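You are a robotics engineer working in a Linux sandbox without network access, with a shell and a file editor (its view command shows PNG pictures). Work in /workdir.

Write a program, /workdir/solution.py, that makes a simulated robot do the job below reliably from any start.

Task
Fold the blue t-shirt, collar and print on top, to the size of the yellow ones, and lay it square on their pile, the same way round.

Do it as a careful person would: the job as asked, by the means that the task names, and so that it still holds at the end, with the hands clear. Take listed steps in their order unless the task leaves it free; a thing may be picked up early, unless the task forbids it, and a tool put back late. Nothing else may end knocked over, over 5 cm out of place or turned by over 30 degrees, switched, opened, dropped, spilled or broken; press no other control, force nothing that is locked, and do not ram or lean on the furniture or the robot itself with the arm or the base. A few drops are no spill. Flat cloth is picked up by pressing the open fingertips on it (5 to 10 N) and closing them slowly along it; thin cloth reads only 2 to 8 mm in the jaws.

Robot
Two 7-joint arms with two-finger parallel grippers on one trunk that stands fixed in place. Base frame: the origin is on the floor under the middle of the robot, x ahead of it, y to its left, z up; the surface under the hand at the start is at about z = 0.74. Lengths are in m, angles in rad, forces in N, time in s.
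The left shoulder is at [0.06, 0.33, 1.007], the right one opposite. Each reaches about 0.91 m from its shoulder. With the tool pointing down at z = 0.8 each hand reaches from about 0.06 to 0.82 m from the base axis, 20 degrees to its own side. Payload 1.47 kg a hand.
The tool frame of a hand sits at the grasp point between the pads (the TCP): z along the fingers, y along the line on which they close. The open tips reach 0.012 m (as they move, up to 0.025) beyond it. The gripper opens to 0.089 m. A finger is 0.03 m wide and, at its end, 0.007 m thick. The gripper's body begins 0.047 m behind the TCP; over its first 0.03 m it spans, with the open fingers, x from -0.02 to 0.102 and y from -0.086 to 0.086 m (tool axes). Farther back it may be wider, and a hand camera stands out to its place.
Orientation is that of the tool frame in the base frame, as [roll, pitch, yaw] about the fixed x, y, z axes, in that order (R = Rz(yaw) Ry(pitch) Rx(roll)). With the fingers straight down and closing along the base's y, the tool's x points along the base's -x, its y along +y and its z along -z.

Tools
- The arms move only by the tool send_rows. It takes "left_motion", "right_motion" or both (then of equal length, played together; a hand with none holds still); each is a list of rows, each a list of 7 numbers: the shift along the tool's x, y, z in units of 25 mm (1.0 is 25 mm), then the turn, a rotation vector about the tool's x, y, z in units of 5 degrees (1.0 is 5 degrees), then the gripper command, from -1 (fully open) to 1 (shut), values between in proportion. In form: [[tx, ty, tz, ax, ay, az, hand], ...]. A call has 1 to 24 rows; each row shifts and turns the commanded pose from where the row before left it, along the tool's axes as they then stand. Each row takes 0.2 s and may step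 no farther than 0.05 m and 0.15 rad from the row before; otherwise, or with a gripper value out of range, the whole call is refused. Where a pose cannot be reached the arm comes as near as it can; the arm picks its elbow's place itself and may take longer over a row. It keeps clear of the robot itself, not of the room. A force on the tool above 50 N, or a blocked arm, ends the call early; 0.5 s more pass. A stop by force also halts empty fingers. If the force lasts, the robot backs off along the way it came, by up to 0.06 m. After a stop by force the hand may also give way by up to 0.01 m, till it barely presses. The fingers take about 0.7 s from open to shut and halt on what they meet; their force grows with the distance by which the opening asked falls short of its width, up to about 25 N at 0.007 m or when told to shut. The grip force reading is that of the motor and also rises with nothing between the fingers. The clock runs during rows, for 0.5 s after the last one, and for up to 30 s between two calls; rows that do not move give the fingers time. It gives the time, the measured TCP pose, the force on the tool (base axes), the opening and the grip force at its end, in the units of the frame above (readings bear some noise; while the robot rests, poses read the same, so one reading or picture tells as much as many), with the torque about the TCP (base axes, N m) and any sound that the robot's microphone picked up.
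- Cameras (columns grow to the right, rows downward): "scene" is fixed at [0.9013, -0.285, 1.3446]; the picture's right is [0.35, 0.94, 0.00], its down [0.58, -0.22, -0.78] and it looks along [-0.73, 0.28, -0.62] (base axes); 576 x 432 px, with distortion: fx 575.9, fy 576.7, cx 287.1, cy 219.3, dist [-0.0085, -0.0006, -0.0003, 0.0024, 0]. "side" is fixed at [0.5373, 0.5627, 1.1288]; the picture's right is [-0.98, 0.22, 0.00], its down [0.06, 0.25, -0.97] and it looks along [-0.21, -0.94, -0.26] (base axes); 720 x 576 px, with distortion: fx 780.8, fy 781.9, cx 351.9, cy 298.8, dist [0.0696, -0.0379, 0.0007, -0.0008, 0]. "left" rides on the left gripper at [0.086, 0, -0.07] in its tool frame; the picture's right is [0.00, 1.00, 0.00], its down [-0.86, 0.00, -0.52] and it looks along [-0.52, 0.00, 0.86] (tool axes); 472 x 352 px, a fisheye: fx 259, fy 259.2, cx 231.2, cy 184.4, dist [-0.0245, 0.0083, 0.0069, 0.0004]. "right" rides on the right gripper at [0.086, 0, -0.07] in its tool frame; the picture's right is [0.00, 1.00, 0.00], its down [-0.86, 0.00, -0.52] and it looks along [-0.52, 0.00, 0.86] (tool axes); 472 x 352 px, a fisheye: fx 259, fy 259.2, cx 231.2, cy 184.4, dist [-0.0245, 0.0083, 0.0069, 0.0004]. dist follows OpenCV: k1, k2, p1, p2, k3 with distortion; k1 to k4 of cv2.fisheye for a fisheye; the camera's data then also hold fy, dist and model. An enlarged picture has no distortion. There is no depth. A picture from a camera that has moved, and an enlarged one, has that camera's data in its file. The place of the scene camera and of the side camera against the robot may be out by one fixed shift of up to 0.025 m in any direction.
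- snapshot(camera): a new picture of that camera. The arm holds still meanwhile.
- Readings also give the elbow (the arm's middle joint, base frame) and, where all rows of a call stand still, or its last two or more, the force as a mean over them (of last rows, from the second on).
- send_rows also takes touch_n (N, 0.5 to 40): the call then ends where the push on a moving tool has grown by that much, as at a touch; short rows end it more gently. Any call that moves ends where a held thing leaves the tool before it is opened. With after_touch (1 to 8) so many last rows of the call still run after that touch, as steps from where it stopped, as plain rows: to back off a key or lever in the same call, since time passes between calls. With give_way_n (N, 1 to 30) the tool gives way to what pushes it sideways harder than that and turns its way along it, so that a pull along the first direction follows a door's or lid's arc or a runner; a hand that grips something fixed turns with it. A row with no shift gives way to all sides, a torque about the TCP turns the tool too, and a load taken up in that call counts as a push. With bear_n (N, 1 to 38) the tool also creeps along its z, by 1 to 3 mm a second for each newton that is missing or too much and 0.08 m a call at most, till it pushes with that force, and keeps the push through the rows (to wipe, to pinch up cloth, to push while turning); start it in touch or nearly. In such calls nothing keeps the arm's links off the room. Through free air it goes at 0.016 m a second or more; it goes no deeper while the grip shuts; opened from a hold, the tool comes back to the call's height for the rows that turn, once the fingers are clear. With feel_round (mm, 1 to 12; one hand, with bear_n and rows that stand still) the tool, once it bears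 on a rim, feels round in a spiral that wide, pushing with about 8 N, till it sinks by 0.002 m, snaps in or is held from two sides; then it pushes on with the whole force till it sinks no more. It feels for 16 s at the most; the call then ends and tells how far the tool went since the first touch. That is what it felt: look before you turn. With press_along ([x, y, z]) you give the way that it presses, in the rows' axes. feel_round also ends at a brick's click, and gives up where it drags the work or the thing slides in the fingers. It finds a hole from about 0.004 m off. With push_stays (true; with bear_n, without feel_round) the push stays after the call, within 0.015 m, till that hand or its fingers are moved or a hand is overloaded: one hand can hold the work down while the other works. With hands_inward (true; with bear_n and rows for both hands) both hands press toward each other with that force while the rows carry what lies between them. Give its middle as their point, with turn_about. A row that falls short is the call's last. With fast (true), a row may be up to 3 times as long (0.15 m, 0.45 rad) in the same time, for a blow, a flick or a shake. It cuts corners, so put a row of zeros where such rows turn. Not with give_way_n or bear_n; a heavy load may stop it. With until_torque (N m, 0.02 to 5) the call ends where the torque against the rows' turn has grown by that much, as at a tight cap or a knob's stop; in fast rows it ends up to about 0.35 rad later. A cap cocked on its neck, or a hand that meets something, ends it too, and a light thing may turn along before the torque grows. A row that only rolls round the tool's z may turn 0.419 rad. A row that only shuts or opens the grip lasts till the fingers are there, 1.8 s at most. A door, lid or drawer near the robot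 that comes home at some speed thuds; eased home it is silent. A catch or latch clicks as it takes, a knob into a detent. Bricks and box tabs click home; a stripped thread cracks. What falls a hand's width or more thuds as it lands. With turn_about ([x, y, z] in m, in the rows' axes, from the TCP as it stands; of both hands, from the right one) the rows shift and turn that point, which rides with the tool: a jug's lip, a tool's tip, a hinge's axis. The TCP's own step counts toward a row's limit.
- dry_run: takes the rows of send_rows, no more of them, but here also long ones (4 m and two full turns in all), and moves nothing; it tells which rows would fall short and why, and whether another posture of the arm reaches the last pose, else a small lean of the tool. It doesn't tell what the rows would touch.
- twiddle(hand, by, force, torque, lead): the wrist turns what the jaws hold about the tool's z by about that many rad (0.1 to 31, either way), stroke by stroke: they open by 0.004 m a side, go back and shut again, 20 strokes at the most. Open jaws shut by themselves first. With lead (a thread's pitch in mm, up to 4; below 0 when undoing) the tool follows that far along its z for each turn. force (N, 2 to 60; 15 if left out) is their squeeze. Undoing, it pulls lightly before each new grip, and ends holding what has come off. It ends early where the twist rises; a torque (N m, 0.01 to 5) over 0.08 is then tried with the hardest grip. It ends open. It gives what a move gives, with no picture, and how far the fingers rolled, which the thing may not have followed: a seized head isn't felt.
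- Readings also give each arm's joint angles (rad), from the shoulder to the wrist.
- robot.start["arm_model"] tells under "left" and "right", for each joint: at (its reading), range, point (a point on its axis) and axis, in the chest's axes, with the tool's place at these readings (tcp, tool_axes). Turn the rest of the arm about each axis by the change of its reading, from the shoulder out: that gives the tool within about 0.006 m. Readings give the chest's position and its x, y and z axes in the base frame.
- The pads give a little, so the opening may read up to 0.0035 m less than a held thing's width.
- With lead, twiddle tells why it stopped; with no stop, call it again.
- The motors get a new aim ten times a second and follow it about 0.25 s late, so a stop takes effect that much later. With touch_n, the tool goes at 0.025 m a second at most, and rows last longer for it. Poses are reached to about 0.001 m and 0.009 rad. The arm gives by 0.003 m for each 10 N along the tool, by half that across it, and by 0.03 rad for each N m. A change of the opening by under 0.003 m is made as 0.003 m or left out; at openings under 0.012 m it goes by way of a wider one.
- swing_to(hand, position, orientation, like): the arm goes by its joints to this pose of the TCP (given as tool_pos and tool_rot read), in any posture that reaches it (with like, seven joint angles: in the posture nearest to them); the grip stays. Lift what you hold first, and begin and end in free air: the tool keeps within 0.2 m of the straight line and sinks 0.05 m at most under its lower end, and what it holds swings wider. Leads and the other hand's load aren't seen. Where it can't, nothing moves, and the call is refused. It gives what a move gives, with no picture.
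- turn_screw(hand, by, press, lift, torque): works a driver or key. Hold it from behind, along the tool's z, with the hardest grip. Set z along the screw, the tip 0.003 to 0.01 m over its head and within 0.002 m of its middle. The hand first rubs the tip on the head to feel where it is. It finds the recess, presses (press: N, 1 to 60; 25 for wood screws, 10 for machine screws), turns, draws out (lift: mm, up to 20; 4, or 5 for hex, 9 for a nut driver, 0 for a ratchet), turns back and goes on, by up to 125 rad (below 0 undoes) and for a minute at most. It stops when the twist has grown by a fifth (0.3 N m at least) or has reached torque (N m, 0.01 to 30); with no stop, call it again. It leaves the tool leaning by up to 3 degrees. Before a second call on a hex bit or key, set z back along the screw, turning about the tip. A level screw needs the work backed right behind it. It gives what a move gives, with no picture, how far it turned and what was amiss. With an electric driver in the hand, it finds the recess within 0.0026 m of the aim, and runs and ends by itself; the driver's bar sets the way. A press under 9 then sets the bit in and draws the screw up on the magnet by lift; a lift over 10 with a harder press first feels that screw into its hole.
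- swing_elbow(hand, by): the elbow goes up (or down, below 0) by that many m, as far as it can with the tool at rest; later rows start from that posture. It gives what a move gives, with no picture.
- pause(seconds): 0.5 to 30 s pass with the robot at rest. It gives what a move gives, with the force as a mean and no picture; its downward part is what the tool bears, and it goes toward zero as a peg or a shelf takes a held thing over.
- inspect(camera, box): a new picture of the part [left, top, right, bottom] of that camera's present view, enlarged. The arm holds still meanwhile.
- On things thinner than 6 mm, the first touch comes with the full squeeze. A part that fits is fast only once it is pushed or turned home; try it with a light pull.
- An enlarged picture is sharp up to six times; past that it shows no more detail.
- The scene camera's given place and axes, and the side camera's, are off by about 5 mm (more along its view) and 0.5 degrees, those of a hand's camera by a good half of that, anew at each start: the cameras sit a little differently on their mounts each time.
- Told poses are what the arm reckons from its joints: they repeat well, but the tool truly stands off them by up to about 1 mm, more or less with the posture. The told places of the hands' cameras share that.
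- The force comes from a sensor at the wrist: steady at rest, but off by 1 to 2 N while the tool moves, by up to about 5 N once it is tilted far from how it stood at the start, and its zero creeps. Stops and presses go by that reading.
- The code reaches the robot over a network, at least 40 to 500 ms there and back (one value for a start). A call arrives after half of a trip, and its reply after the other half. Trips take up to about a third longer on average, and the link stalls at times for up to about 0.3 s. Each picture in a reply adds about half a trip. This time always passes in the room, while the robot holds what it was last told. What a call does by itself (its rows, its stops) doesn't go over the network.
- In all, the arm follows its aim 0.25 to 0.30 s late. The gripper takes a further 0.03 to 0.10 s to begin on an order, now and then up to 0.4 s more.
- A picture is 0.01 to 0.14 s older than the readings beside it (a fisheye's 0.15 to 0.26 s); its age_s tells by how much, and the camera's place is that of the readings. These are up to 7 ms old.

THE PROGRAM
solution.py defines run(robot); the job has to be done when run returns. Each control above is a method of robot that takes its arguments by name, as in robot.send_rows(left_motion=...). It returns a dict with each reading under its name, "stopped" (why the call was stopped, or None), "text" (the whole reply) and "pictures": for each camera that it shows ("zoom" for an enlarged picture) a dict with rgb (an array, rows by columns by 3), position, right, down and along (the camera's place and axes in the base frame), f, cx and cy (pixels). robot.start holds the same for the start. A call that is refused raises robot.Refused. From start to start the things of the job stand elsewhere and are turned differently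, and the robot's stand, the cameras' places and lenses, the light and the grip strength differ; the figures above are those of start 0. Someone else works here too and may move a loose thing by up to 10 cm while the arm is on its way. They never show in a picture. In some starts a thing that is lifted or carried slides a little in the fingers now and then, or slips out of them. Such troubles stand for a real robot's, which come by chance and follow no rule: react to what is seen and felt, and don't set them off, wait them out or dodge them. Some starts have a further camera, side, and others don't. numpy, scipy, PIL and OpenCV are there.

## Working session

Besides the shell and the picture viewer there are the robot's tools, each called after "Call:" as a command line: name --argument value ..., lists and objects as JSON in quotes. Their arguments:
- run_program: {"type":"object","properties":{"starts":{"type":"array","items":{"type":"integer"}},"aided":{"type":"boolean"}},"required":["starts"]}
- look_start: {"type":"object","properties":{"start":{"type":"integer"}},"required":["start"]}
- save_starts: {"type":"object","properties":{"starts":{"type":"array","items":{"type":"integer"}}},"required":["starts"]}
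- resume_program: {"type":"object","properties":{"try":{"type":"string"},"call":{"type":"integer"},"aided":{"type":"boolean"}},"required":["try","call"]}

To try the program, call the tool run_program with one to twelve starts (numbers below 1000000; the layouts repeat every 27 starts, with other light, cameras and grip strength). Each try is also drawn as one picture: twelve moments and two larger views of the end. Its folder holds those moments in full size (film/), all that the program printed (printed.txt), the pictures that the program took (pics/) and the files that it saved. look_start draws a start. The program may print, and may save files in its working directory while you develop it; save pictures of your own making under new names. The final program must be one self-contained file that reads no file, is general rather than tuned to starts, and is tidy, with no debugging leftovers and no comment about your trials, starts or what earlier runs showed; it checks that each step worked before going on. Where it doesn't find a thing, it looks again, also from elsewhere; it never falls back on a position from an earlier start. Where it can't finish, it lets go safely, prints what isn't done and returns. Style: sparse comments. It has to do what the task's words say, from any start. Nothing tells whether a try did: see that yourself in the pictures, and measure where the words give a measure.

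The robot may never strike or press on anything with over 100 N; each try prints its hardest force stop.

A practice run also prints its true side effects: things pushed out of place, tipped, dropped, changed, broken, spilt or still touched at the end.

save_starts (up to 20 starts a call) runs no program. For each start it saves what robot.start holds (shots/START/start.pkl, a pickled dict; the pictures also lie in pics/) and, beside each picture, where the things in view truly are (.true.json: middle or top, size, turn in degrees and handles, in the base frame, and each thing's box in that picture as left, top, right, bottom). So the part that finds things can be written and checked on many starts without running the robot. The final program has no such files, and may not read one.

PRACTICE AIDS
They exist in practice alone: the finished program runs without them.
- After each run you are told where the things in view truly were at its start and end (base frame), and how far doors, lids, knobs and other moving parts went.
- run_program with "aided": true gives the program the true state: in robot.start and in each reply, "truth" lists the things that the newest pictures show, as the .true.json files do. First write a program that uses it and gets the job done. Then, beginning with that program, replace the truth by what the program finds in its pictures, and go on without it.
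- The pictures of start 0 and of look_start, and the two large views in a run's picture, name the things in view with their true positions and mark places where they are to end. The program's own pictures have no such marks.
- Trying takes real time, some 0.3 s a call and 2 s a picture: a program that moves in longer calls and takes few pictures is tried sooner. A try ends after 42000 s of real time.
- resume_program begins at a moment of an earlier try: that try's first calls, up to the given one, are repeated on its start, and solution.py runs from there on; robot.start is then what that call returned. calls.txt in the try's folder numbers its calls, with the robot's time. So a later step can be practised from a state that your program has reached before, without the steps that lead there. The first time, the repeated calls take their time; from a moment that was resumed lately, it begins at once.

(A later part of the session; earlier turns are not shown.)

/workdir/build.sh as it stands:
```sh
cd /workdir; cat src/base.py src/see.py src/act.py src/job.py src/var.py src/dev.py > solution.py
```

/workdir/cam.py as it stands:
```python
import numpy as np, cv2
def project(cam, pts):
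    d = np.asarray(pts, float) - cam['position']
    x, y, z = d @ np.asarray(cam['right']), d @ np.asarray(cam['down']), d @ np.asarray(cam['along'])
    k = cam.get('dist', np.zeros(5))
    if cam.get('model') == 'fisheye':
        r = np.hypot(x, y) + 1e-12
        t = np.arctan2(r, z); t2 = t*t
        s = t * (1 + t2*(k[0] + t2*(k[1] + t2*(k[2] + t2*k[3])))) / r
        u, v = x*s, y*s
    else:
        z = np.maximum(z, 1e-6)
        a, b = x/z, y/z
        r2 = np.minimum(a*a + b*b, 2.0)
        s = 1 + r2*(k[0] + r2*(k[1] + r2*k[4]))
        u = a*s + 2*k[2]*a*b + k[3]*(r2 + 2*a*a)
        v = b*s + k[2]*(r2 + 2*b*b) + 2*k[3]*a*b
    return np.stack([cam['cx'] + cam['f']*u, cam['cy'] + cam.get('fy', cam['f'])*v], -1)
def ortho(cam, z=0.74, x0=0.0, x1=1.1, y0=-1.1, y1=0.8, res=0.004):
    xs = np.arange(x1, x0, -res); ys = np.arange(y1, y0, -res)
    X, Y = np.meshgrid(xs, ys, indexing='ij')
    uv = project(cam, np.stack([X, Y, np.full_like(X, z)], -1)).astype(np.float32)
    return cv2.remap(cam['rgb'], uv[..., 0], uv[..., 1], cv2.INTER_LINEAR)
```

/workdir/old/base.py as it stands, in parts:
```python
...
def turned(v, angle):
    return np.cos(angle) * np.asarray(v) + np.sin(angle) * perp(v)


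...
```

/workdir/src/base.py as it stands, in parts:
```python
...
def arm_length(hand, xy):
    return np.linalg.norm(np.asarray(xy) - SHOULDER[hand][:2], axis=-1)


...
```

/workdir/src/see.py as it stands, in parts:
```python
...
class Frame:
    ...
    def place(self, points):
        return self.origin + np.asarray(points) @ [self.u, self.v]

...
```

```bash
cd /workdir && cat src/act.py src/job.py
```

```text
# ---------------------------------------------------------------- handling cloth

def yaw_for(hand, xy, closing, camera_side):
    """The yaw that closes the jaws along that direction, with the camera as near to that side as the wrist allows."""
    low, high = yaw_range(hand, xy)
    yaws = [angle_of(closing) + (k + 0.5) * np.pi for k in range(-4, 4)]
    return max((y for y in yaws if low + 0.15 < y < high - 0.15), key=lambda y: -heading(y) @ camera_side)


def nearer_hand(*points):
    return min(HANDS, key=lambda h: arm_length(h, points).max())


def travel(arms, goals):
    """Brings the empty hands to poses in free air, and a hand without a goal out of the way."""
    now, ends = arms.poses(), {}
    for h in HANDS:
        aside = SIDE[h] * goals[OTHER[h]].tip[1] + 0.55 if OTHER[h] in goals else 0.0
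        ends[h] = goals.get(h, Pose([HOME[h][0], SIDE[h] * np.clip(aside, 0.47, 0.72), HOME[h][2]]))
    close = dist(now['left'].tip, now['right'].tip) < 0.35
    up = {h: Pose([p.tip[0], p.tip[1] + 0.06 * SIDE[h] * close, max(p.tip[2], TABLE_Z + 0.16)]) for h, p in now.items()}
    ways = {h: [up[h], ends[h]] for h in HANDS}
    if not keeps_clear(plan(now, ways)[0], 0.03):
        ways = {h: [up[h], Pose(HOME[h] + [0, 0.15 * SIDE[h], 0]), Pose(None, ends[h].yaw), ends[h]] for h in HANDS}
    arms.move(ways)


def lowest(pose):
    """How far the lowest corner of the fingers lies under the point between their tips."""
    axes = tool_axes(pose.yaw, pose.lean)
    return abs(axes[2, 0]) * 0.015 + abs(axes[2, 1]) * (pose.width / 2 + 0.006)


def level_grip(hand, grip):
    """The grip with the lean that it needs for reach, if possible such that both fingertips still touch."""
    sideways = heading(grip.yaw)
    way = sideways if abs(sideways @ heading(azimuth(hand, grip.tip))) > 0.8 else None
    lean = lean_to_reach(hand, at(grip.tip, 0.02), (0, 0) if grip.lean is None else grip.lean, way)
    return Pose(at(grip.tip, 0.02), grip.yaw, lean, grip.width)


def stretch(arms, force):
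    """Draws the hands apart until the cloth is taut; gives their distance with it just so."""
    tips = {h: arms.pose(h).tip for h in HANDS}
    middle, line = (tips['left'] + tips['right']) / 2, unit(tips['left'] - tips['right'])
    span = min(0.58, dist(*tips.values()) + 0.23)
    arms.move({h: [Pose(middle + SIDE[h] * line * span / 2)] for h in HANDS}, step=0.005, touch_n=force)
    return dist(arms.pose('left').tip, arms.pose('right').tip) - 0.006


def release(arms, hands, width=0.035, sweep=(0.0, 0.0)):
    """Opens the jaws, brushes on along sweep so that the pinched end falls flat, and rises."""
    sweep, ways = np.array([*sweep, 0.0]), {}
    steps = ((0, 0.002, 0.6 * width), (0, 0.004, width), (0.5, 0.005, width), (1, 0.008, width), (1.5, 0.12, width))
    for h in hands:
        p = arms.pose(h)
        ways[h] = [Pose(p.tip + k * sweep + [0, 0, z], None, p.lean, w) for k, z, w in steps]
    arms.move(ways)


def arc(start, end, rise, last, count=6):
    """Points (level place, height) of a half ellipse that turns a flap over."""
    turns = np.arange(1, count + 1) / count * np.pi
    return [(start + (end - start) * (1 - np.cos(t)) / 2, 0.004 + rise * np.sin(t) + last * t / np.pi) for t in turns]


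def level_pair(frame, stations, yaws=None):
    """Ways for both hands through stations (along the frame, height, distance between the hands)."""
    return {h: [Pose(at(frame.place([u, SIDE[h] * span / 2]), z), yaws and yaws[h]) for u, z, span in stations] for h in HANDS}


def carried(grips, start, stations):
    """Ways that keep the grips fixed in a frame that goes from start through stations (place, height, angle)."""
    ways = {h: [] for h in grips}
    for xy, z, angle in stations:
        frame, turn = Frame(xy, angle), angle - start.angle
        for h, g in grips.items():
            lean = Frame((0, 0), turn).place(g.lean)
            ways[h].append(Pose(at(frame.place(start.local(g.tip)), z), g.yaw + turn, lean))
    return ways


# ---------------------------------------------------------------- the job

class Job:
    def __init__(self, robot):
        self.arms = Arms(robot)
        self.table = np.zeros(MAP_SHAPE, bool)
        self.pile = self.pile_height = None
        self.where = {}

    # -- looking

    def picture(self, hand, height):
        cam = self.arms.call('snapshot', camera=hand)['pictures'][hand]
        return Sight(cam, self.arms.pose(hand), height)

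    def look(self, xy, height=0.004, hand=None, lean=0.3):
        hand = hand or ('left' if xy[1] > 0 else 'right')
        tip = [np.clip(xy[0], 0.35, 0.75) - 0.05, np.clip(xy[1], -0.65, 0.65), 1.16]
        travel(self.arms, {hand: Pose(tip, np.pi * SIDE[hand], (lean, 0), FULL)})
        for h in HANDS:
            self.arms.straighten(h)
        self.arms.call('pause', seconds=0.5)
        return self.picture(hand, height)

    def find(self, colour, height=0.004, hand=None):
        """A sight from right above the blue shirt or the yellow pile, and its mask."""
        spots = [self.where.get(colour), (0.55, 0.0), (0.55, -0.45), (0.55, 0.45), (0.35, 0.0), (0.75, 0.0)]
        for spot in spots:
            for _ in range(3 * (spot is not None)):
                sight = self.look(spot, height, hand)
                mask = biggest(getattr(sight, colour)() & self.table)
                if area(mask) < 0.01:
                    break
                points = places(mask)
                self.where[colour] = middle = (points.min(0) + points.max(0)) / 2
                if sight.shows_whole(mask) and dist(middle, spot) < 0.06:
                    return sight, mask
                spot = middle
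        raise Trouble(f'the {colour} cloth was not found')

    def survey(self):
        wood = np.zeros(MAP_SHAPE, bool)
        for y in (-0.3, 0.3):
            sight = self.look((0.5, y), 0.0, lean=0.42)
            wood |= sight.table()
            for colour in ('blue', 'yellow'):
                mask = biggest(getattr(sight, colour)() & hull_of(wood))
                if area(mask) > 0.01:
                    self.where[colour] = places(mask).mean(0)
        self.table = np.maximum.accumulate(hull_of(wood))
        self.measure_pile()

    def measure_pile(self):
        sight, mask = self.find('yellow', self.pile_height or 0.03)
        if self.pile_height is None:
            hand = 'left' if self.where['yellow'][1] > 0 else 'right'
            second = self.look(self.where['yellow'] - [0, 0.16 * SIDE[hand]], sight.height, hand)
            self.pile_height = height_of_print([(sight, mask), (second, biggest(second.yellow() & self.table))])
        sight = sight.on_level(self.pile_height - 0.01)
        self.pile = Parcel(sight, biggest(sight.yellow() & self.table))
        if not self.pile.face_up:
            raise Trouble('the print on the pile was not found')

    def room_for(self, outline, holds):
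        """The frame in which that outline lies on the table and clear of the pile, with the holds in reach."""
        free = np.minimum(depth_in(self.table) - 0.025, -depth_in(polygon(self.pile.corners())))
        outline = line_through(outline + outline[:1], 0.03)
        origins = np.stack(np.meshgrid(np.arange(0.55, 0.9, 0.01), np.arange(-0.5, 0.5, 0.01)), -1).reshape(-1, 2)
        best = np.inf, None
        for angle in np.radians(np.arange(-30, 31, 5)):
            turned = Frame((0, 0), angle)
            clear = sample(free, origins[:, None] + turned.place(outline)).min(1)
            cost = ((0.045 - clear).clip(0) / 0.012) ** 2 + (angle / 0.25) ** 2 + (origins[:, 1] / 0.5) ** 2
            for hand, point, slack in holds:
                cost += ((arm_length(hand, origins + turned.place(point)) - 0.76).clip(0) / slack) ** 2
            if cost.min() < best[0]:
                best = cost.min(), Frame(origins[np.argmin(cost)], angle)
        return best[1]

    # -- gripping

    def pinch(self, grips, sight, mask, floor=0.0):
        """Presses the open fingertips on the cloth and closes them; lets go again unless every hand has cloth."""
        arms, poses = self.arms, {h: level_grip(h, g) for h, g in grips.items()}
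        apart = 0.1 * (len(grips) - 1)
        above = {h: Pose(at(p.tip[:2] + [0, apart * SIDE[h]], floor + 0.18), p.yaw, p.lean, p.width) for h, p in poses.items()}
        travel(arms, above)
        arms.move({h: [Pose(at(p.tip, floor + 0.08), None, p.lean)] * 2 for h, p in poses.items()})
        if any(has_moved(mask, self.picture(h, sight.height), p.tip[:2]) for h, p in poses.items()):
            return False
        arms.move({h: [Pose(at(p.tip, floor + lowest(p) + z), None, p.lean) for z in (0.015, 0.005)] for h, p in poses.items()})
        width = max(p.width for p in poses.values())
        arms.jaws(grips, [width] * 4 + [width / 2, 0.0], bear_n=7)
        if all(map(arms.holds, grips)):
            return True
        release(arms, grips, width)
        return False

    def let_go(self):
        """Lowers whatever the hands hold onto the table and opens them."""
        arms = self.arms
        holding = [h for h in HANDS if arms.holds(h)]
        try:
            if holding:
                arms.move({h: [Pose(at(np.maximum(arms.pose(h).tip[:2], [0.6, -1]), 0.07))] for h in holding}, touch_n=10)
        finally:
            arms.jaws(HANDS, [0.045] * 3)

    # -- the steps

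    def lay_by_ends(self):
        """Takes the two ends that lie farthest apart, draws them taut and lays the shirt out."""
        arms = self.arms
        room = self.room_for(both_sides([(0.03, 0.23), (-0.08, 0.22), (-0.27, 0.17)]), [(h, (0, 0.21 * SIDE[h]), 0.03) for h in HANDS])
        for attempt in range(4):
            sight, mask = self.find('blue')
            ends = sorted(farthest_pair(places(mask)), key=lambda p: -p[1])
            line = unit(ends[0] - ends[1])
            inset = V['s1'] + 0.004 * attempt
            grips = {h: Pose(p - SIDE[h] * inset * line, yaw_for(h, p, perp(line), SIDE[h] * line), (0, 0), 0.04) for h, p in zip(HANDS, ends)}
            while gap_between({h: level_grip(h, g) for h, g in grips.items()}) < 0.012 and np.linalg.norm(grips['left'].lean) < 0.4:
                for h, g in grips.items():
                    g.lean = g.lean - 0.05 * SIDE[h] * line
            if self.pinch(grips, sight, mask):
                break
        else:
            raise Trouble('the ends of the shirt could not be pinched')
        turn = room.angle + np.pi / 2 - angle_of(line)
        ways = level_pair(room, [(-0.15, 0.26, 0.3), (-0.23, 0.38, 0.36)], {h: g.yaw + turn for h, g in grips.items()})
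        arms.move({h: [Pose(at(g.tip, 0.08), None, g.lean)] + ways[h] for h, g in grips.items()})
        span = stretch(arms, 3.5)
        arms.move(level_pair(room, [(-0.35, 0.34, span), (-0.05, 0.04, span), (0, 0.012, span)]), step=0.04)
        release(arms, HANDS, 0.04)
        self.where['blue'] = room.place([-0.12, 0])

    def lay_by_hem(self):
        """Hangs the shirt by its hem corners, lays it face down and turns the corners in; gives its direction."""
        arms = self.arms
        outline = [(u - 0.39, v - 0.015) for u, v in both_sides(COLLAR[2:3] + FLANK)]
        holds = [(h, (0, 0.16 * SIDE[h]), 0.03) for h in HANDS] + [(h, (0, 0.03 * SIDE[h]), 0.07) for h in HANDS]
        room = self.room_for(outline, holds)
        for attempt in range(4):
            sight, mask = self.find('blue')
            hem = find_hem(mask)
            if hem is None:
                raise Trouble('the hem does not lie free')
            points = places(mask)
            points = points[hem.local(points)[:, 0] < 0.1]
            grips = {}
            for h in HANDS:
                out = unit(SIDE[h] * hem.v - hem.u)
                grips[h] = Pose(extreme(points, out) - (0.008 + 0.004 * attempt) * out, hem.angle + SIDE[h] * np.pi / 4, None, 0.034)
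            if self.pinch(grips, sight, mask):
                break
        else:
            raise Trouble('the hem could not be pinched')

        def yaws(degrees):
            return {h: room.angle + SIDE[h] * np.radians(degrees) for h in HANDS}

        ways = level_pair(room, [(-0.22, 0.36, 0.28), (-0.22, 0.48, 0.28)], yaws(90))
        arms.move({h: [Pose(at(g.tip + 0.04 * hem.u, 0.12))] + ways[h] for h, g in grips.items()})
        span = stretch(arms, 2.5)
        if V['shake']:
            ways = level_pair(room, [(-0.22 + k * 0.045, 0.48, span) for k in (1, -1, 1, -1, 0, 0, 0)])
            path = plan(arms.poses(), ways, 0.14, 0.4)[0]
            arms.send({h: [row_between(a[h], b[h]) for a, b in zip(path, path[1:])] for h in HANDS}, fast=True)
        arms.move(level_pair(room, [(-0.445, 0.46, span)]), step=0.025)
        ways = level_pair(room, [(-0.05, 0.04, span)], yaws(120)), level_pair(room, [(0, 0.015, span)], yaws(135))
        arms.move({h: ways[0][h] + ways[1][h] for h in HANDS}, step=0.04)
        for h in ('right', 'left'):
            s = SIDE[h]
            start, end = arms.pose(h).tip[:2], room.place([0, s * (self.pile.size[1] - span / 2 + V['hem'])])
            way = [Pose(at(xy, z + 0.006), yaws(150 + 15 * k)[h]) for k, (xy, z) in enumerate(arc(start, end, 0.045, 0.008))]
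            if arm_length(h, end) < 0.868:
                arms.move({h: way}, step=0.03)
                release(arms, [h], 0.035, 0.012 * unit(room.u - s * room.v))
            else:
                release(arms, [h], 0.035, 0.012 * unit(room.u + s * room.v))
            if h == 'right':
                arms.move({h: [Pose(at(room.place([-0.25, -0.45]), 0.35))]})
        self.where['blue'] = room.place([-0.18, 0])
        return room.angle

    def fold_sides(self, axis):
        """Turns over whatever lies beyond the two fold lines, until a strip is left."""
        line, misses = self.pile.size[1] / 2 - V['line'], 0
        for _ in range(9):
            sight, mask = self.find('blue')
            shirt, miss = find_collar(mask, axis)
            local = shirt.local(places(mask))
            if area(sight.print_on(mask)) > 0.0004 or miss > 0.004 or abs(local[:, 0].max() - LENGTH) > 0.035:
                raise Trouble('the shirt does not lie flat on its face')
            flap = next_flap(local, line)
            if flap is None:
                return shirt, sight, mask
            (u, v), s = flap, np.sign(flap[1])
            sleeve = u < 0.3
            v -= s * (0.007 + 0.005 * misses)
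            start, end = shirt.place([u, v]), shirt.place([u - 0.035 * sleeve, 2 * s * line - v])
            hand = nearer_hand(start, end)
            if not self.pinch({hand: Pose(start, yaw_for(hand, start, shirt.v, shirt.u), None, 0.032)}, sight, mask):
                misses += 1
                continue
            misses = 0
            self.arms.move({hand: [Pose(at(xy, z)) for xy, z in arc(start, end, 0.39 * dist(start, end), 0.014)]}, step=0.03)
            release(self.arms, [hand], 0.032, -s * shirt.v * 0.02)
        raise Trouble('the sides would not stay folded')

    def fold_in_half(self, axis):
        """Carries the shoulders over to the hem, so that the chest comes on top."""
        for attempt in range(4):
            shirt, sight, mask = self.fold_sides(axis)
            local = shirt.local(places(mask))
            middle = np.percentile(local[local[:, 0] < 0.12, 1], [1, 99]).mean()
            grips = {}
            for h in HANDS:
                v = middle + SIDE[h] * 0.066
                tip = shirt.place([local[np.abs(local[:, 1] - v) < 0.012, 0].min() + 0.016 + 0.005 * attempt, v])
                grips[h] = Pose(tip, shirt.angle + SIDE[h] * np.radians(250), -0.24 * SIDE[h] * shirt.v, 0.045)
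            if self.pinch(grips, sight, mask):
                break
        else:
            raise Trouble('the shoulders could not be pinched')
        start = Frame(np.mean([g.tip for g in grips.values()], 0), shirt.angle)
        run = 2 * (self.pile.size[0] - shirt.local(start.origin)[0]) - 0.031
        back = 0.0
        while back < 0.16 and max(arm_length(h, g.tip + (run - back) * shirt.u) for h, g in grips.items()) > 0.825:
            back += 0.01
        stations = [(start.place([-back, 0]), 0.03)] * (back > 0) + arc(start.place([-back, 0]), start.place([run - back, 0]), 0.4 * run, 0.024, 8)
        self.arms.move(carried(grips, start, [(xy, z, shirt.angle) for xy, z in stations]), step=0.035)
        release(self.arms, HANDS, 0.045, 0.02 * shirt.u)
        self.where['blue'] = shirt.place([0.33 - back, 0])

    def parcel(self, floor):
        sight, mask = self.find('blue', floor + 0.016)
        return Parcel(sight, mask), sight, mask

    def stack(self, floor=0.0):
        """Hangs the folded shirt by its fold and lays it on the pile, collar first."""
        arms, top = self.arms, self.pile_height
        for attempt in range(4):
            parcel, sight, mask = self.parcel(floor)
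            local = parcel.local(parcel.points)

            def edge(v, inset):
                return parcel.place([local[np.abs(local[:, 1] - v) < 0.012, 0].min() + inset + 0.004 * attempt, v])

            pair = {h: Pose(edge(SIDE[h] * 0.066, V['depth']), parcel.angle + SIDE[h] * np.radians(V['yaw']), -0.24 * SIDE[h] * parcel.v, 0.05) for h in HANDS}
            hand = nearer_hand(self.pile.origin)
            single = {hand: Pose(edge(0.0, V['depth1']), yaw_for(hand, parcel.origin, parcel.u, SIDE[hand] * parcel.v), (0, 0), V['width1'])}
            for grips in (pair, single):
                start = Frame(np.mean([g.tip for g in grips.values()], 0), parcel.angle)
                u, v = parcel.local(start.origin)
                hang, angle = parcel.size[0] / 2 - u, parcel.angle + wrap(self.pile.angle - parcel.angle)
                lift = [(start.place([k, 0]), floor + z, start.angle) for k, z in ((0, 0.04), (0.05, 0.15), (0.12, hang + 0.08 - floor))]
                lay = [(self.pile.place([u + V['bias'] + k, v]), top + z, angle) for k, z in
                       ((hang, hang + 0.04), (hang, hang + 0.005), (hang - 0.035, hang - 0.012), (0.03, 0.045), (0, 0.014))]
                now = {**{h: Pose(HOME[h], SIDE[h] * np.pi, np.zeros(2), 0.0) for h in HANDS}, **{h: level_grip(h, g) for h, g in grips.items()}}
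                path = plan(now, carried(grips, start, lift + lay))[0]
                if in_reach(path) and keeps_clear(path, 0.005) and V['hands'] == 2:
                    break
            if self.pinch(grips, sight, mask, floor + 0.003):
                break
        else:
            raise Trouble('the folded shirt could not be pinched')
        arms.move(carried(grips, start, lift + lay[:1]), step=0.03)
        for h in grips:
            self.picture(h, top)
        arms.move(carried(grips, start, lay[1:]), step=0.025)
        release(arms, grips, 0.05, -V['sweep'] * self.pile.u)
        self.where['blue'] = self.pile.origin

    def do(self):
        self.survey()
        self.lay_by_ends()
        self.fold_in_half(self.lay_by_hem())
        self.measure_pile()
        self.stack()
        self.parcel(self.pile_height)
        travel(self.arms, {})
```

```bash
cd /workdir && cat src/var.py src/dev.py lib.py fake5.py; ls; ls runs
```

```text
V = dict(s1=0.028, shake=0, hem=0.004, line=0.009, depth=0.008, depth1=0.012, width1=0.05, yaw=255, bias=0.015, sweep=0.006, hands=2)
VAR = {n: dict(s1=0.02 if k % 2 else 0.028, shake=k // 2 % 2) for k, n in enumerate((7, 11, 15, 19, 20, 25, 26, 21, 9, 3, 17, 23))}


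import time, pickle, traceback, sys
_T = [time.time()]
_LOG = open('log.txt', 'w')
def say(*a):
    print(*a, file=_LOG, flush=True)
def shirt_of(r):
    t = [t for t in r.get('truth') or [] if 'blue' in t['name']]
    return t[0] if t else None
def step_name():
    f, names = sys._getframe(1), []
    while f:
        if f.f_code.co_name in STEPS: names.append(f.f_code.co_name)
        f = f.f_back
    return names[0] if names else '-'
STEPS = ('survey', 'measure_pile', 'lay_by_ends', 'lay_by_hem', 'fold_sides', 'fold_in_half', 'stack', 'do', 'let_go', 'spread', 'hang_out', 'turn_hem', 'finish')
class Logged:
    def __init__(self, robot):
        self.r, self.start, self.n = robot, robot.start, 0
        self.Refused = robot.Refused
        self.reply = None
    def __getattr__(self, name):
        def f(**kw):
            r = self.reply = getattr(self.r, name)(**kw)
            self.n += 1
            _T.append(time.time())
            g = lambda k, p='%.3f': ' '.join(p % v for v in np.atleast_1d(r[k]))
            if 'left_tool_pos' in r:
                extra = [l[:230] for l in r['text'].split('\n') if not l.startswith(('clock', 'left_', 'right_', 'chest', 'left joints', 'right joints'))]
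                n = max([len(v) for k, v in kw.items() if k.endswith('_motion')] + [0])
                side = lambda h: '%s w%.4f F%.0f q%s' % (g(h + '_tool_pos'), r[h + '_width'], np.linalg.norm(r[h + '_contact_force']), ','.join('%.1f' % r[h + '_joint angles'][k] for k in (0, 1, 6)))
                say('%3d %s %s[%d] t=%.1f real=%.0f L %s | R %s %s' % (self.n, step_name(), name[:5], n, r['clock'], _T[-1] - _T[-2], side('left'), side('right'), extra or ''))
            return r
        return f
class DevJob(Job):
    count = 0
    def keep(self, kind, sight, **more):
        self.count += 1
        d = dict(cam=sight.cam, tool=sight.pose.frame(), width=sight.pose.width, height=sight.height, truth=self.arms.robot.reply.get('truth'), call=self.arms.robot.n, **more)
        pickle.dump(d, open('p%02d_%s_%s.pkl' % (self.count, step_name(), kind), 'wb'))
    def picture(self, hand, height):
        s = Job.picture(self, hand, height)
        if sys._getframe(1).f_code.co_name != 'look' or step_name() == 'survey':
            self.keep(hand, s)
        return s
    def find(self, colour, *a, **k):
        sight, mask = Job.find(self, colour, *a, **k)
        hand = min(HANDS, key=lambda h: dist(self.arms.pose(h).tip, sight.pose.tip))
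        uv = project(sight.cam, np.c_[places(mask), np.full(mask.sum(), TABLE_Z + sight.height)])[0]
        box = [*np.maximum(uv.min(0) - 14, 0), *np.minimum(uv.max(0) + 14, [471, 351])]
        zoom = self.arms.call('inspect', camera=hand, box=[int(k) for k in box])['pictures']['zoom'] if colour == 'blue' else None
        self.keep(colour, sight, zoom=zoom)
        say('FOUND', colour, self.count, self.where[colour].round(3), shirt_of(self.arms.robot.reply) if colour == 'blue' else '')
        return sight, mask
    def measure_pile(self):
        Job.measure_pile(self)
        n = min(range(27), key=lambda n: dist(PILES[n][:2], self.pile.origin) + 0.1 * abs(np.radians(PILES[n][2]) - self.pile.angle))
        for k, v in VAR.get(n, {}).items(): V[k] = v
        say('PILE', n, self.pile.origin.round(3), '%.1f' % np.degrees(self.pile.angle), self.pile.size.round(3), 'height %.4f' % self.pile_height, V)
    def room_for(self, *a):
        r = Job.room_for(self, *a)
        say('ROOM', r.origin.round(3), '%.0f' % np.degrees(r.angle))
        return r
    def pinch(self, grips, *a, **k):
        ok = Job.pinch(self, grips, *a, **k)
        say('PINCH', step_name(), ok, {h[0]: (g.tip.round(3).tolist(), round(float(np.degrees(g.yaw))), level_grip(h, g).lean.round(2).tolist(), self.arms.opening(h)) for h, g in grips.items()}, 'gap %.3f' % gap_between(self.arms.poses()))
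        return ok
PILES = [(.468,.174,-16),(.61,.265,10),(.508,.323,-14),(.552,.112,2),(.558,.152,2),(.476,.31,2),(.428,.229,-24),(.61,.046,-16),(.496,.293,18),(.639,.275,-17),(.558,.194,-19),(.371,.033,1),(.453,.194,-21),(.509,.165,2),(.494,.244,16),(.423,-.033,11),(.568,.178,10),(.518,.192,21),(.527,.181,-14),(.36,.548,9),(.632,.395,-10),(.56,.383,-11),(.548,.327,4),(.496,.275,26),(.467,.254,2),(.625,.233,-23),(.644,.185,-28)]
def run(robot):
    job = DevJob(Logged(robot))
    try:
        job.do()
    except Exception:
        say(traceback.format_exc()); print(traceback.format_exc()[-150:])
    for cam in ('scene', 'side'):
        if cam in robot.start['pictures']:
            robot.snapshot(camera=cam)
import sys,pickle,glob,os,json,re
from mont import tile,label,load
exec(''.join(open(f'/workdir/src/{k}.py').read() for k in ('base','see','act','job')))
class FP:
    def __init__(s,tool,w=FULL): s.t,s.width=tool,w
    def frame(s): return s.t
def toolof(st,h):
    return FP((np.array(st[h+'_tool_pos']),Rotation.from_euler('xyz',st[h+'_tool_rot']).as_matrix()),st[h+'_width'])
def blue_t(tr): return ([t for t in tr or [] if 'blue' in t['name']] or [None])[0]
def ix(p): return np.round((np.asarray(p)[...,:2]-MAP_LOW)/CELL)[...,::-1].astype(np.int32)
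def crop(im,c,hx,hy,z=1):
    i=ix(c)[::-1];a,b=int(hx/CELL),int(hy/CELL)
    im=cv2.copyMakeBorder(im,a,a,b,b,cv2.BORDER_CONSTANT)[i[0]:i[0]+2*a,i[1]:i[1]+2*b]
    im=np.ascontiguousarray(im[::-1,::-1,::-1])
    return cv2.resize(im,None,fx=z,fy=z,interpolation=cv2.INTER_CUBIC) if z!=1 else im
# kinematic dry run of the whole plan on a layout, with canned cloth shapes
import os,sys,pickle,json,glob
os.makedirs('/tmp/f',exist_ok=True);os.chdir('/tmp/f')
exec(open('/workdir/solution.py').read())
class FP:
    def __init__(s,tool,w=FULL): s.t,s.width=tool,w
    def frame(s): return s.t
def canned(tag,h=0.004,s=1):
    d=pickle.load(open(f'/workdir/runs/008_start{s}/sv_{tag}.pkl','rb'));S=Sight(d['cams'][0],FP(d['tool']),h)
    return places(biggest(S.blue())),[t for t in d['truth'] if 'blue' in t['name']][0]
def raster(p):
    m=np.zeros(MAP_SHAPE,bool);i=np.round((p-MAP_LOW)/CELL).astype(int).clip(0,np.array(MAP_SHAPE)-1);m[i[:,0],i[:,1]]=1
    return ndimage.binary_closing(m,iterations=2)
def cuffs(t):
    oc=np.array(t['own_corners'])[2:,:2];return Frame(oc.mean(0),angle_of(oc[0]-oc[1]))
C={}
p,t=canned('0heap');C['heap']=cuffs(t).local(p)
C['lay']=Frame((0.66,-0.105),0).local(canned('1lay')[0])
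for k,tag in (('f0','3hemr'),('f1','3heml'),('f2','4sides')): C[k]=Frame((0.77,-0.105),0).local(canned(tag)[0])
C['flat']=places(polygon(np.array([(u+0.2,v) for u,v in both_sides(COLLAR+FLANK)])))-[0.59,0.01]
p=canned('5half',0.016)[0];C['half']=p-(p.min(0)+p.max(0))/2
class Robot:
    class Refused(Exception): pass
    def __init__(s,n):
        s.start=pickle.load(open(f'/workdir/shots/{n}/start.pkl','rb'));s.st=dict(s.start);s.notes=[]
        for h in HANDS:
            s.st[h+'_joint angles']=list(s.st[h+'_joint angles'])
        s.gap=1;s.rows=0
    def send_rows(s,**k):
        st=s.st=dict(s.st)
        for h in HANDS:
            rows=k.get(h+'_motion')
            if not rows: continue
            assert len(rows)<=24
            p=np.array(st[h+'_tool_pos']);R=Rotation.from_euler('xyz',st[h+'_tool_rot']).as_matrix();q=list(st[h+'_joint angles'])
            for r in rows[:8] if 'touch_n' in k else rows:
                r=np.array(r);m=3 if k.get('fast') else 1
                assert np.linalg.norm(r[:3])*.025<=0.05*m and np.linalg.norm(r[3:6])*np.radians(5)<=0.15*m and abs(r[6])<=1,(r,)
                a0=azimuth(h,p);p=p+R@r[:3]*.025;R=R@Rotation.from_rotvec(r[3:6]*np.radians(5)).as_matrix();q[6]+=SIDE[h]*(-r[5]*np.radians(5)-wrap(azimuth(h,p)-a0))
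                z=R[:,2];lean=unit(z[:2])*np.arccos(np.clip(-z[2],-1,1));sp=wrist_span(h,p+TIP*z,lean)
                if sp>0.635: s.notes.append((step_name(),h[0],'span',round(sp,2)))
                if np.linalg.norm(lean)>0.75: s.notes.append((step_name(),h[0],'lean',round(np.linalg.norm(lean),1)))
            q[0]=-SIDE[h]*azimuth(h,p)
            st[h+'_tool_pos']=list(p);st[h+'_tool_rot']=list(Rotation.from_matrix(R).as_euler('xyz'));st[h+'_joint angles']=q
            st[h+'_width']=max(0.004,(1-r[6])*0.089/2)
        st['clock']+=0.5+0.2*len(k.get('left_motion') or k.get('right_motion'))
        return st
    def pause(s,**k): return s.st
    def swing_to(s,**k): return s.st
class FS:
    height=0.004
    def __init__(s,pr): s.pr=pr
    def print_on(s,m): return s.pr
has_moved=lambda *a:False
class FJ(Job):
    def __init__(s,n):
        Job.__init__(s,Robot(n));s.n=n;s.out=[]
        tr=json.load(open(f'/workdir/shots/{n}/pics/000_left.true.json'))['things']
        s.t=[t for t in tr if 'blue' in t['name']][0];s.folds=0
    def picture(s,h,z): return None
    def survey(s):
        st=s.arms.robot.start
        w=[Sight(st['pictures'][h],s.arms.pose(h),0.0).table() for h in HANDS]
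        s.table=np.maximum.accumulate(hull_of(w[0]|w[1]))
        e=np.median([s.table[:,j].argmax() for j in range(350,450)]);s.table[int(e):,:450]=True;s.edge=0.1+e*CELL
        s.measure_pile();s.where['blue']=np.array(s.t['centre'][:2])
    def measure_pile(s):
        x,y,a=PILES[s.n];s.pile=Parcel.__new__(Parcel);Frame.__init__(s.pile,(x,y),np.radians(a));s.pile.size=np.array([.223,.185]);s.pile_height=0.042
        s.look(s.pile.origin)
    def room_for(s,o,h):
        s.room=Job.room_for(s,o,h)
        P=s.room.place(line_through(o+o[:1]))
        s.out.append('room %.2f %.2f %3.0f e%.3f p%.3f'%(*s.room.origin,np.degrees(s.room.angle),P[:,0].min()-s.edge,-sample(depth_in(polygon(s.pile.corners())),P).max()));return s.room
    def find(s,colour,height=0,hand=None):
        s.look(s.where['blue']);st=step_name();pr=np.zeros(MAP_SHAPE,bool)
        if st=='lay_by_ends': p=cuffs(s.t).place(C['heap']);s.r1=s.room
        elif st=='lay_by_hem': p=s.r1.place(C['lay'])
        elif st=='fold_sides':
            p=s.room.place(C['f%d'%min(s.folds,2)]);s.folds+=1
        else:
            F=Frame(s.where['blue'],s.room.angle if st=='stack' else s.pile.angle);p=F.place(C['half']);pr=polygon(F.place([[-.07,.03],[-.07,-.03],[-.02,-.03],[-.02,.03]]))
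        return FS(pr),raster(p)
    def pinch(s,g,*a):
        r=Job.pinch(s,g,*a)
        s.out.append('%s%s'%(''.join('%s%.1f'%(h[0],np.linalg.norm(s.arms.pose(h).lean)) for h in g),'/%d'%(1000*gap_between(s.arms.poses())) if len(g)>1 else ''));return r
for n in map(int,sys.argv[1:]) if len(sys.argv)>1 else range(27):
    j=FJ(n)
    try: j.do()
    except Trouble as e: j.out.append('TROUBLE %s %s'%(e,[f.name for f in traceback.extract_tb(e.__traceback__)][1:]))
    N={}
    for a,b,c,v in j.arms.robot.notes: N[a[-4:]+' '+b+' '+c]=max(N.get(a[-4:]+' '+b+' '+c,0),float(v))
    print(n,' '.join(j.out),N or '',flush=True)
build.sh
cam.py
fake.py
fake4.py
fake5.py
lib.py
mont.py
old
pics
runs
shots
solution.py
src
start0
sv.py
svc.py
v
003_start0
004_start2
004_start5
004_start8
005_start1
005_start14
005_start2
005_start21
005_start22
005_start23
005_start24
005_start25
005_start5
005_start6
005_start8
005_start9
006_start1
006_start12
006_start14
006_start2
006_start21
006_start22
006_start23
006_start24
006_start5
006_start6
006_start8
006_start9
007_start1
007_start12
007_start14
007_start2
007_start21
007_start22
007_start23
007_start24
007_start5
007_start6
007_start8
007_start9
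008_start0
008_start1
008_start12
008_start13
008_start14
008_start2
008_start21
008_start22
008_start24
008_start5
008_start6
008_start8
009_start7
```

```bash
cd /workdir && cat mont.py && ls v | tail -20 && ls runs/008_start1 | head -50 && cat shots/7/pics/000_scene.true.json | head -80
```

```text
import pickle,sys,json,numpy as np,cv2
def tile(ims,cols):
    h=max(i.shape[0] for i in ims);w=max(i.shape[1] for i in ims)
    rows=(len(ims)+cols-1)//cols
    o=np.zeros((rows*h,cols*w,3),np.uint8)
    for k,i in enumerate(ims):
        r,c=divmod(k,cols);o[r*h:r*h+i.shape[0],c*w:c*w+i.shape[1]]=i
    return o
import glob,os
from cam import *
def load(path):
    c=json.load(open(path[:-4]+'.json'))
    for k in ('position','right','down','along','dist'):
        if k in c: c[k]=np.array(c[k],float)
    c['rgb']=cv2.imread(path)[:,:,::-1].copy()
    return c
def pics(run,cam='*'):
    return sorted(glob.glob(f'runs/{run}/pics/*_{cam}.png'))
def label(im,t):
    im=np.ascontiguousarray(im); cv2.putText(im,str(t),(5,20),0,0.6,(0,0,255),2); return im
a.png
b.png
calls.txt
film
film.png
log.txt
pics
printed.txt
solution.py
sv_0heap.pkl
sv_1lay.pkl
sv_3heml.pkl
sv_3hemr.pkl
sv_4sides.pkl
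sv_5half.pkl
sv_6pile.pkl
{"time_s": 0.0, "things": [{"name": "blue t-shirt", "centre": [0.678, -0.233, 0.772], "corners": [[0.57, -0.202, 0.744], [0.747, -0.34, 0.748], [0.784, -0.258, 0.742], [0.59, -0.149, 0.743]], "top_z": 0.851, "own_corners": [[0.601, -0.252, 0.741], [0.671, -0.231, 0.741], [0.745, -0.321, 0.741], [0.61, -0.168, 0.741]], "lies_open": 0.2, "neck": [0.765, -0.24, 0.745], "box": [92, 313, 251, 419]}, {"name": "folded yellow t-shirt", "centre": [0.61, 0.046, 0.771], "size": [0.189, 0.229, 0.021], "yaw": -106.0, "tilt": 0, "foot_top_z": [0.761, 0.782], "box": [228, 417, 384, 439]}, {"name": "folded yellow t-shirt", "centre": [0.62, 0.047, 0.75], "size": [0.189, 0.229, 0.021], "yaw": -108.0, "tilt": 0, "foot_top_z": [0.738, 0.762]}]}
```

View /workdir/start0/pics/000_scene.png

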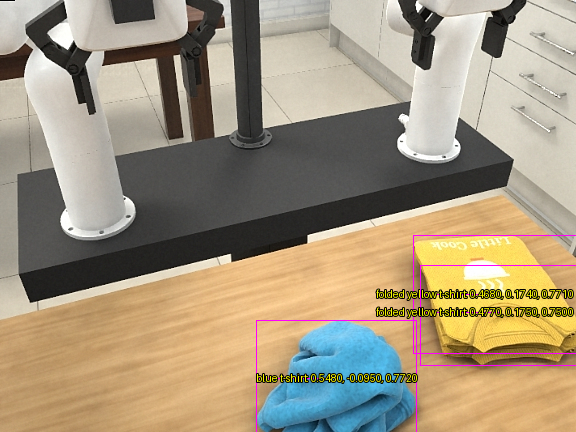

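```bash
cd /workdir && python - <<'E'
s=open('src/job.py').read()
s=s.replace("""                cost += ((arm_length(hand, origins + turned.place(point)) - 0.76).clip(0) / slack) ** 2
""","""                reach = arm_length(hand, origins + turned.place(point))
                cost += ((reach - 0.76).clip(0) / slack) ** 2 + ((reach - 0.6).clip(0) / 0.25) ** 2
""")
open('src/job.py','w').write(s)
E
sh build.sh && python fake5.py 2>&1 | cut -c1-260
```

```text
0 room 0.60 -0.21   0 e0.084 p0.040 l0.0r0.0/21 room 0.70 -0.15   5 e0.063 p0.040 l0.0r0.0/116 r0.0 r0.0 l0.2r0.2/70 l0.2r0.2/67 
1 room 0.64 -0.11   0 e0.072 p0.050 l0.0r0.0/21 room 0.76 -0.06   5 e0.071 p0.029 l0.0r0.0/116 r0.0 r0.0 l0.2r0.2/70 l0.2r0.2/67 {'tack r lean': 0.9}
2 room 0.64 -0.06   0 e0.168 p0.042 l0.0r0.0/54 room 0.66 -0.02   0 e0.068 p0.049 l0.0r0.0/116 r0.0 l0.0 l0.2r0.2/70 l0.2r0.2/67 
3 room 0.55 -0.26   0 e0.080 p0.049 l0.0r0.0/22 room 0.66 -0.20   5 e0.069 p0.043 l0.0r0.0/109 r0.0 r0.0 l0.2r0.2/70 l0.2r0.2/67 
4 room 0.56 -0.22   0 e0.076 p0.049 l0.0r0.0/19 room 0.68 -0.16   5 e0.075 p0.037 l0.0r0.0/116 r0.0 r0.0 l0.2r0.2/70 l0.2r0.2/67 
5 room 0.60 -0.05   0 e0.082 p0.045 l0.0r0.0/54 room 0.71 -0.06   0 e0.072 p0.050 l0.0r0.0/116 r0.0 l0.0 l0.2r0.2/70 l0.2r0.2/67 
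6 room 0.60 -0.16   0 e0.134 p0.045 l0.0r0.0/55 room 0.66 -0.10   5 e0.073 p0.046 l0.0r0.0/116 r0.0 r0.0 l0.2r0.2/70 l0.2r0.2/67 
7 room 0.75 -0.33  10 e0.059 p0.035 l0.2r0.0/31 room 0.81 -0.20  25 e0.047 p0.019 l0.0r0.0/104 r0.0 r0.0 l0.3r0.2/70 l0.3r0.2/78 {'_hem r lean': 0.8}
8 room 0.64 -0.06   0 e0.172 p0.045 l0.0r0.0/21 room 0.66 -0.04   5 e0.071 p0.027 l0.0r0.0/116 r0.0 r0.0 l0.2r0.2/70 l0.2r0.2/67 
9 room 0.64 -0.11   0 e0.074 p0.045 l0.0r0.0/55 room 0.75 -0.04   0 e0.064 p0.042 l0.0r0.0/116 r0.0 l0.0 l0.2r0.2/70 l0.2r0.2/67 {'tack r lean': 0.8}
10 room 0.59 -0.21   0 e0.068 p0.051 l0.0r0.0/22 room 0.71 -0.11   5 e0.067 p0.041 l0.0r0.0/116 r0.0 r0.0 l0.2r0.2/70 l0.2r0.2/67 
11 room 0.55 -0.33   0 e0.080 p0.050 l0.0r0.0/20 room 0.65 -0.25  15 e0.065 p0.042 l0.0r0.0/103 r0.0 r0.0 l0.2r0.2/68 l0.2r0.2/67 
12 room 0.59 -0.20   0 e0.070 p0.046 l0.0r0.0/54 room 0.71 -0.14   5 e0.069 p0.042 l0.0r0.0/116 r0.0 r0.0 l0.2r0.2/70 l0.2r0.2/67 
13 room 0.59 -0.20   0 e0.078 p0.045 l0.0r0.0/22 room 0.70 -0.15  10 e0.068 p0.043 l0.0r0.0/116 r0.0 r0.0 l0.2r0.2/70 l0.2r0.2/67 
14 room 0.64 -0.11   0 e0.076 p0.050 l0.0r0.0/22 room 0.75 -0.11   5 e0.065 p0.044 l0.0r0.0/116 r0.0 r0.0 l0.2r0.2/70 l0.2r0.2/67 {'_hem l lean': 0.9, 'ides l lean': 0.8}
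15 room 0.59 -0.38   0 e0.070 p0.048 l0.0r0.0/21 room 0.68 -0.28  25 e0.063 p0.044 l0.0r0.0/101 r0.0 r0.0 l0.3r0.2/63 l0.3r0.2/74 
16 room 0.60 -0.19   0 e0.084 p0.044 l0.0r0.0/20 room 0.71 -0.14   5 e0.073 p0.028 l0.0r0.0/116 r0.0 r0.0 l0.2r0.2/70 l0.2r0.2/67 {'ides l lean': 0.8}
17 room 0.60 -0.18   0 e0.140 p0.042 l0.0r0.0/55 room 0.65 -0.15   5 e0.069 p0.049 l0.0r0.0/116 r0.0 r0.0 l0.2r0.2/70 l0.2r0.2/67 
18 room 0.55 -0.21   0 e0.078 p0.049 l0.0r0.0/21 room 0.66 -0.12   5 e0.067 p0.043 l0.0r0.0/116 r0.0 r0.0 l0.2r0.2/70 l0.2r0.2/67 
19 room 0.56 0.00   0 e0.074 p0.252 l0.0r0.0/56 room 0.67 0.01   0 e0.064 p0.224 l0.0r0.0/116 r0.0 l0.0 l0.2r0.2/70 l0.0 
20 room 0.69 0.00   0 e0.074 p0.053 l0.0r0.1/59 room 0.80 0.00   0 e0.064 p0.093 l0.0r0.0/116 r0.0 l0.0 l0.2r0.2/70 l0.0 
21 room 0.65 0.00   0 e0.132 p0.042 l0.0r0.0/21 room 0.71 0.00   0 e0.072 p0.085 l0.0r0.0/116 r0.0 l0.0 l0.2r0.2/70 l0.2r0.2/67 {'tack r lean': 0.9}
22 room 0.59 -0.04   0 e0.072 p0.047 l0.0r0.0/21 room 0.71 -0.05   0 e0.072 p0.051 l0.0r0.0/116 r0.0 l0.0 l0.2r0.2/70 l0.2r0.2/67 {'tack r lean': 0.9}
23 room 0.62 -0.10   0 e0.096 p0.047 l0.0r0.0/22 room 0.71 -0.10   5 e0.065 p0.043 l0.0r0.0/116 r0.0 r0.0 l0.2r0.2/70 l0.2r0.2/67 
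24 room 0.64 -0.10   0 e0.072 p0.043 l0.0r0.0/56 room 0.76 -0.09   5 e0.071 p0.050 l0.0r0.0/116 r0.0 r0.0 l0.2r0.2/70 l0.2r0.2/67 {'_hem l lean': 0.8, 'ides l lean': 0.8}
25 room 0.73 -0.17   0 e0.072 p0.049 l0.0r0.0/55 room 0.83 -0.07   5 e0.051 p0.033 l0.0r0.0/116 r0.0 r0.0 l0.2r0.2/70 l0.2r0.2/67 
26 room 0.68 -0.23   0 e0.068 p0.050 l0.0r0.0/55 room 0.79 -0.12  10 e0.058 p0.039 l0.0r0.0/116 r0.0 r0.0 l0.2r0.2/70 l0.2r0.2/67 
```

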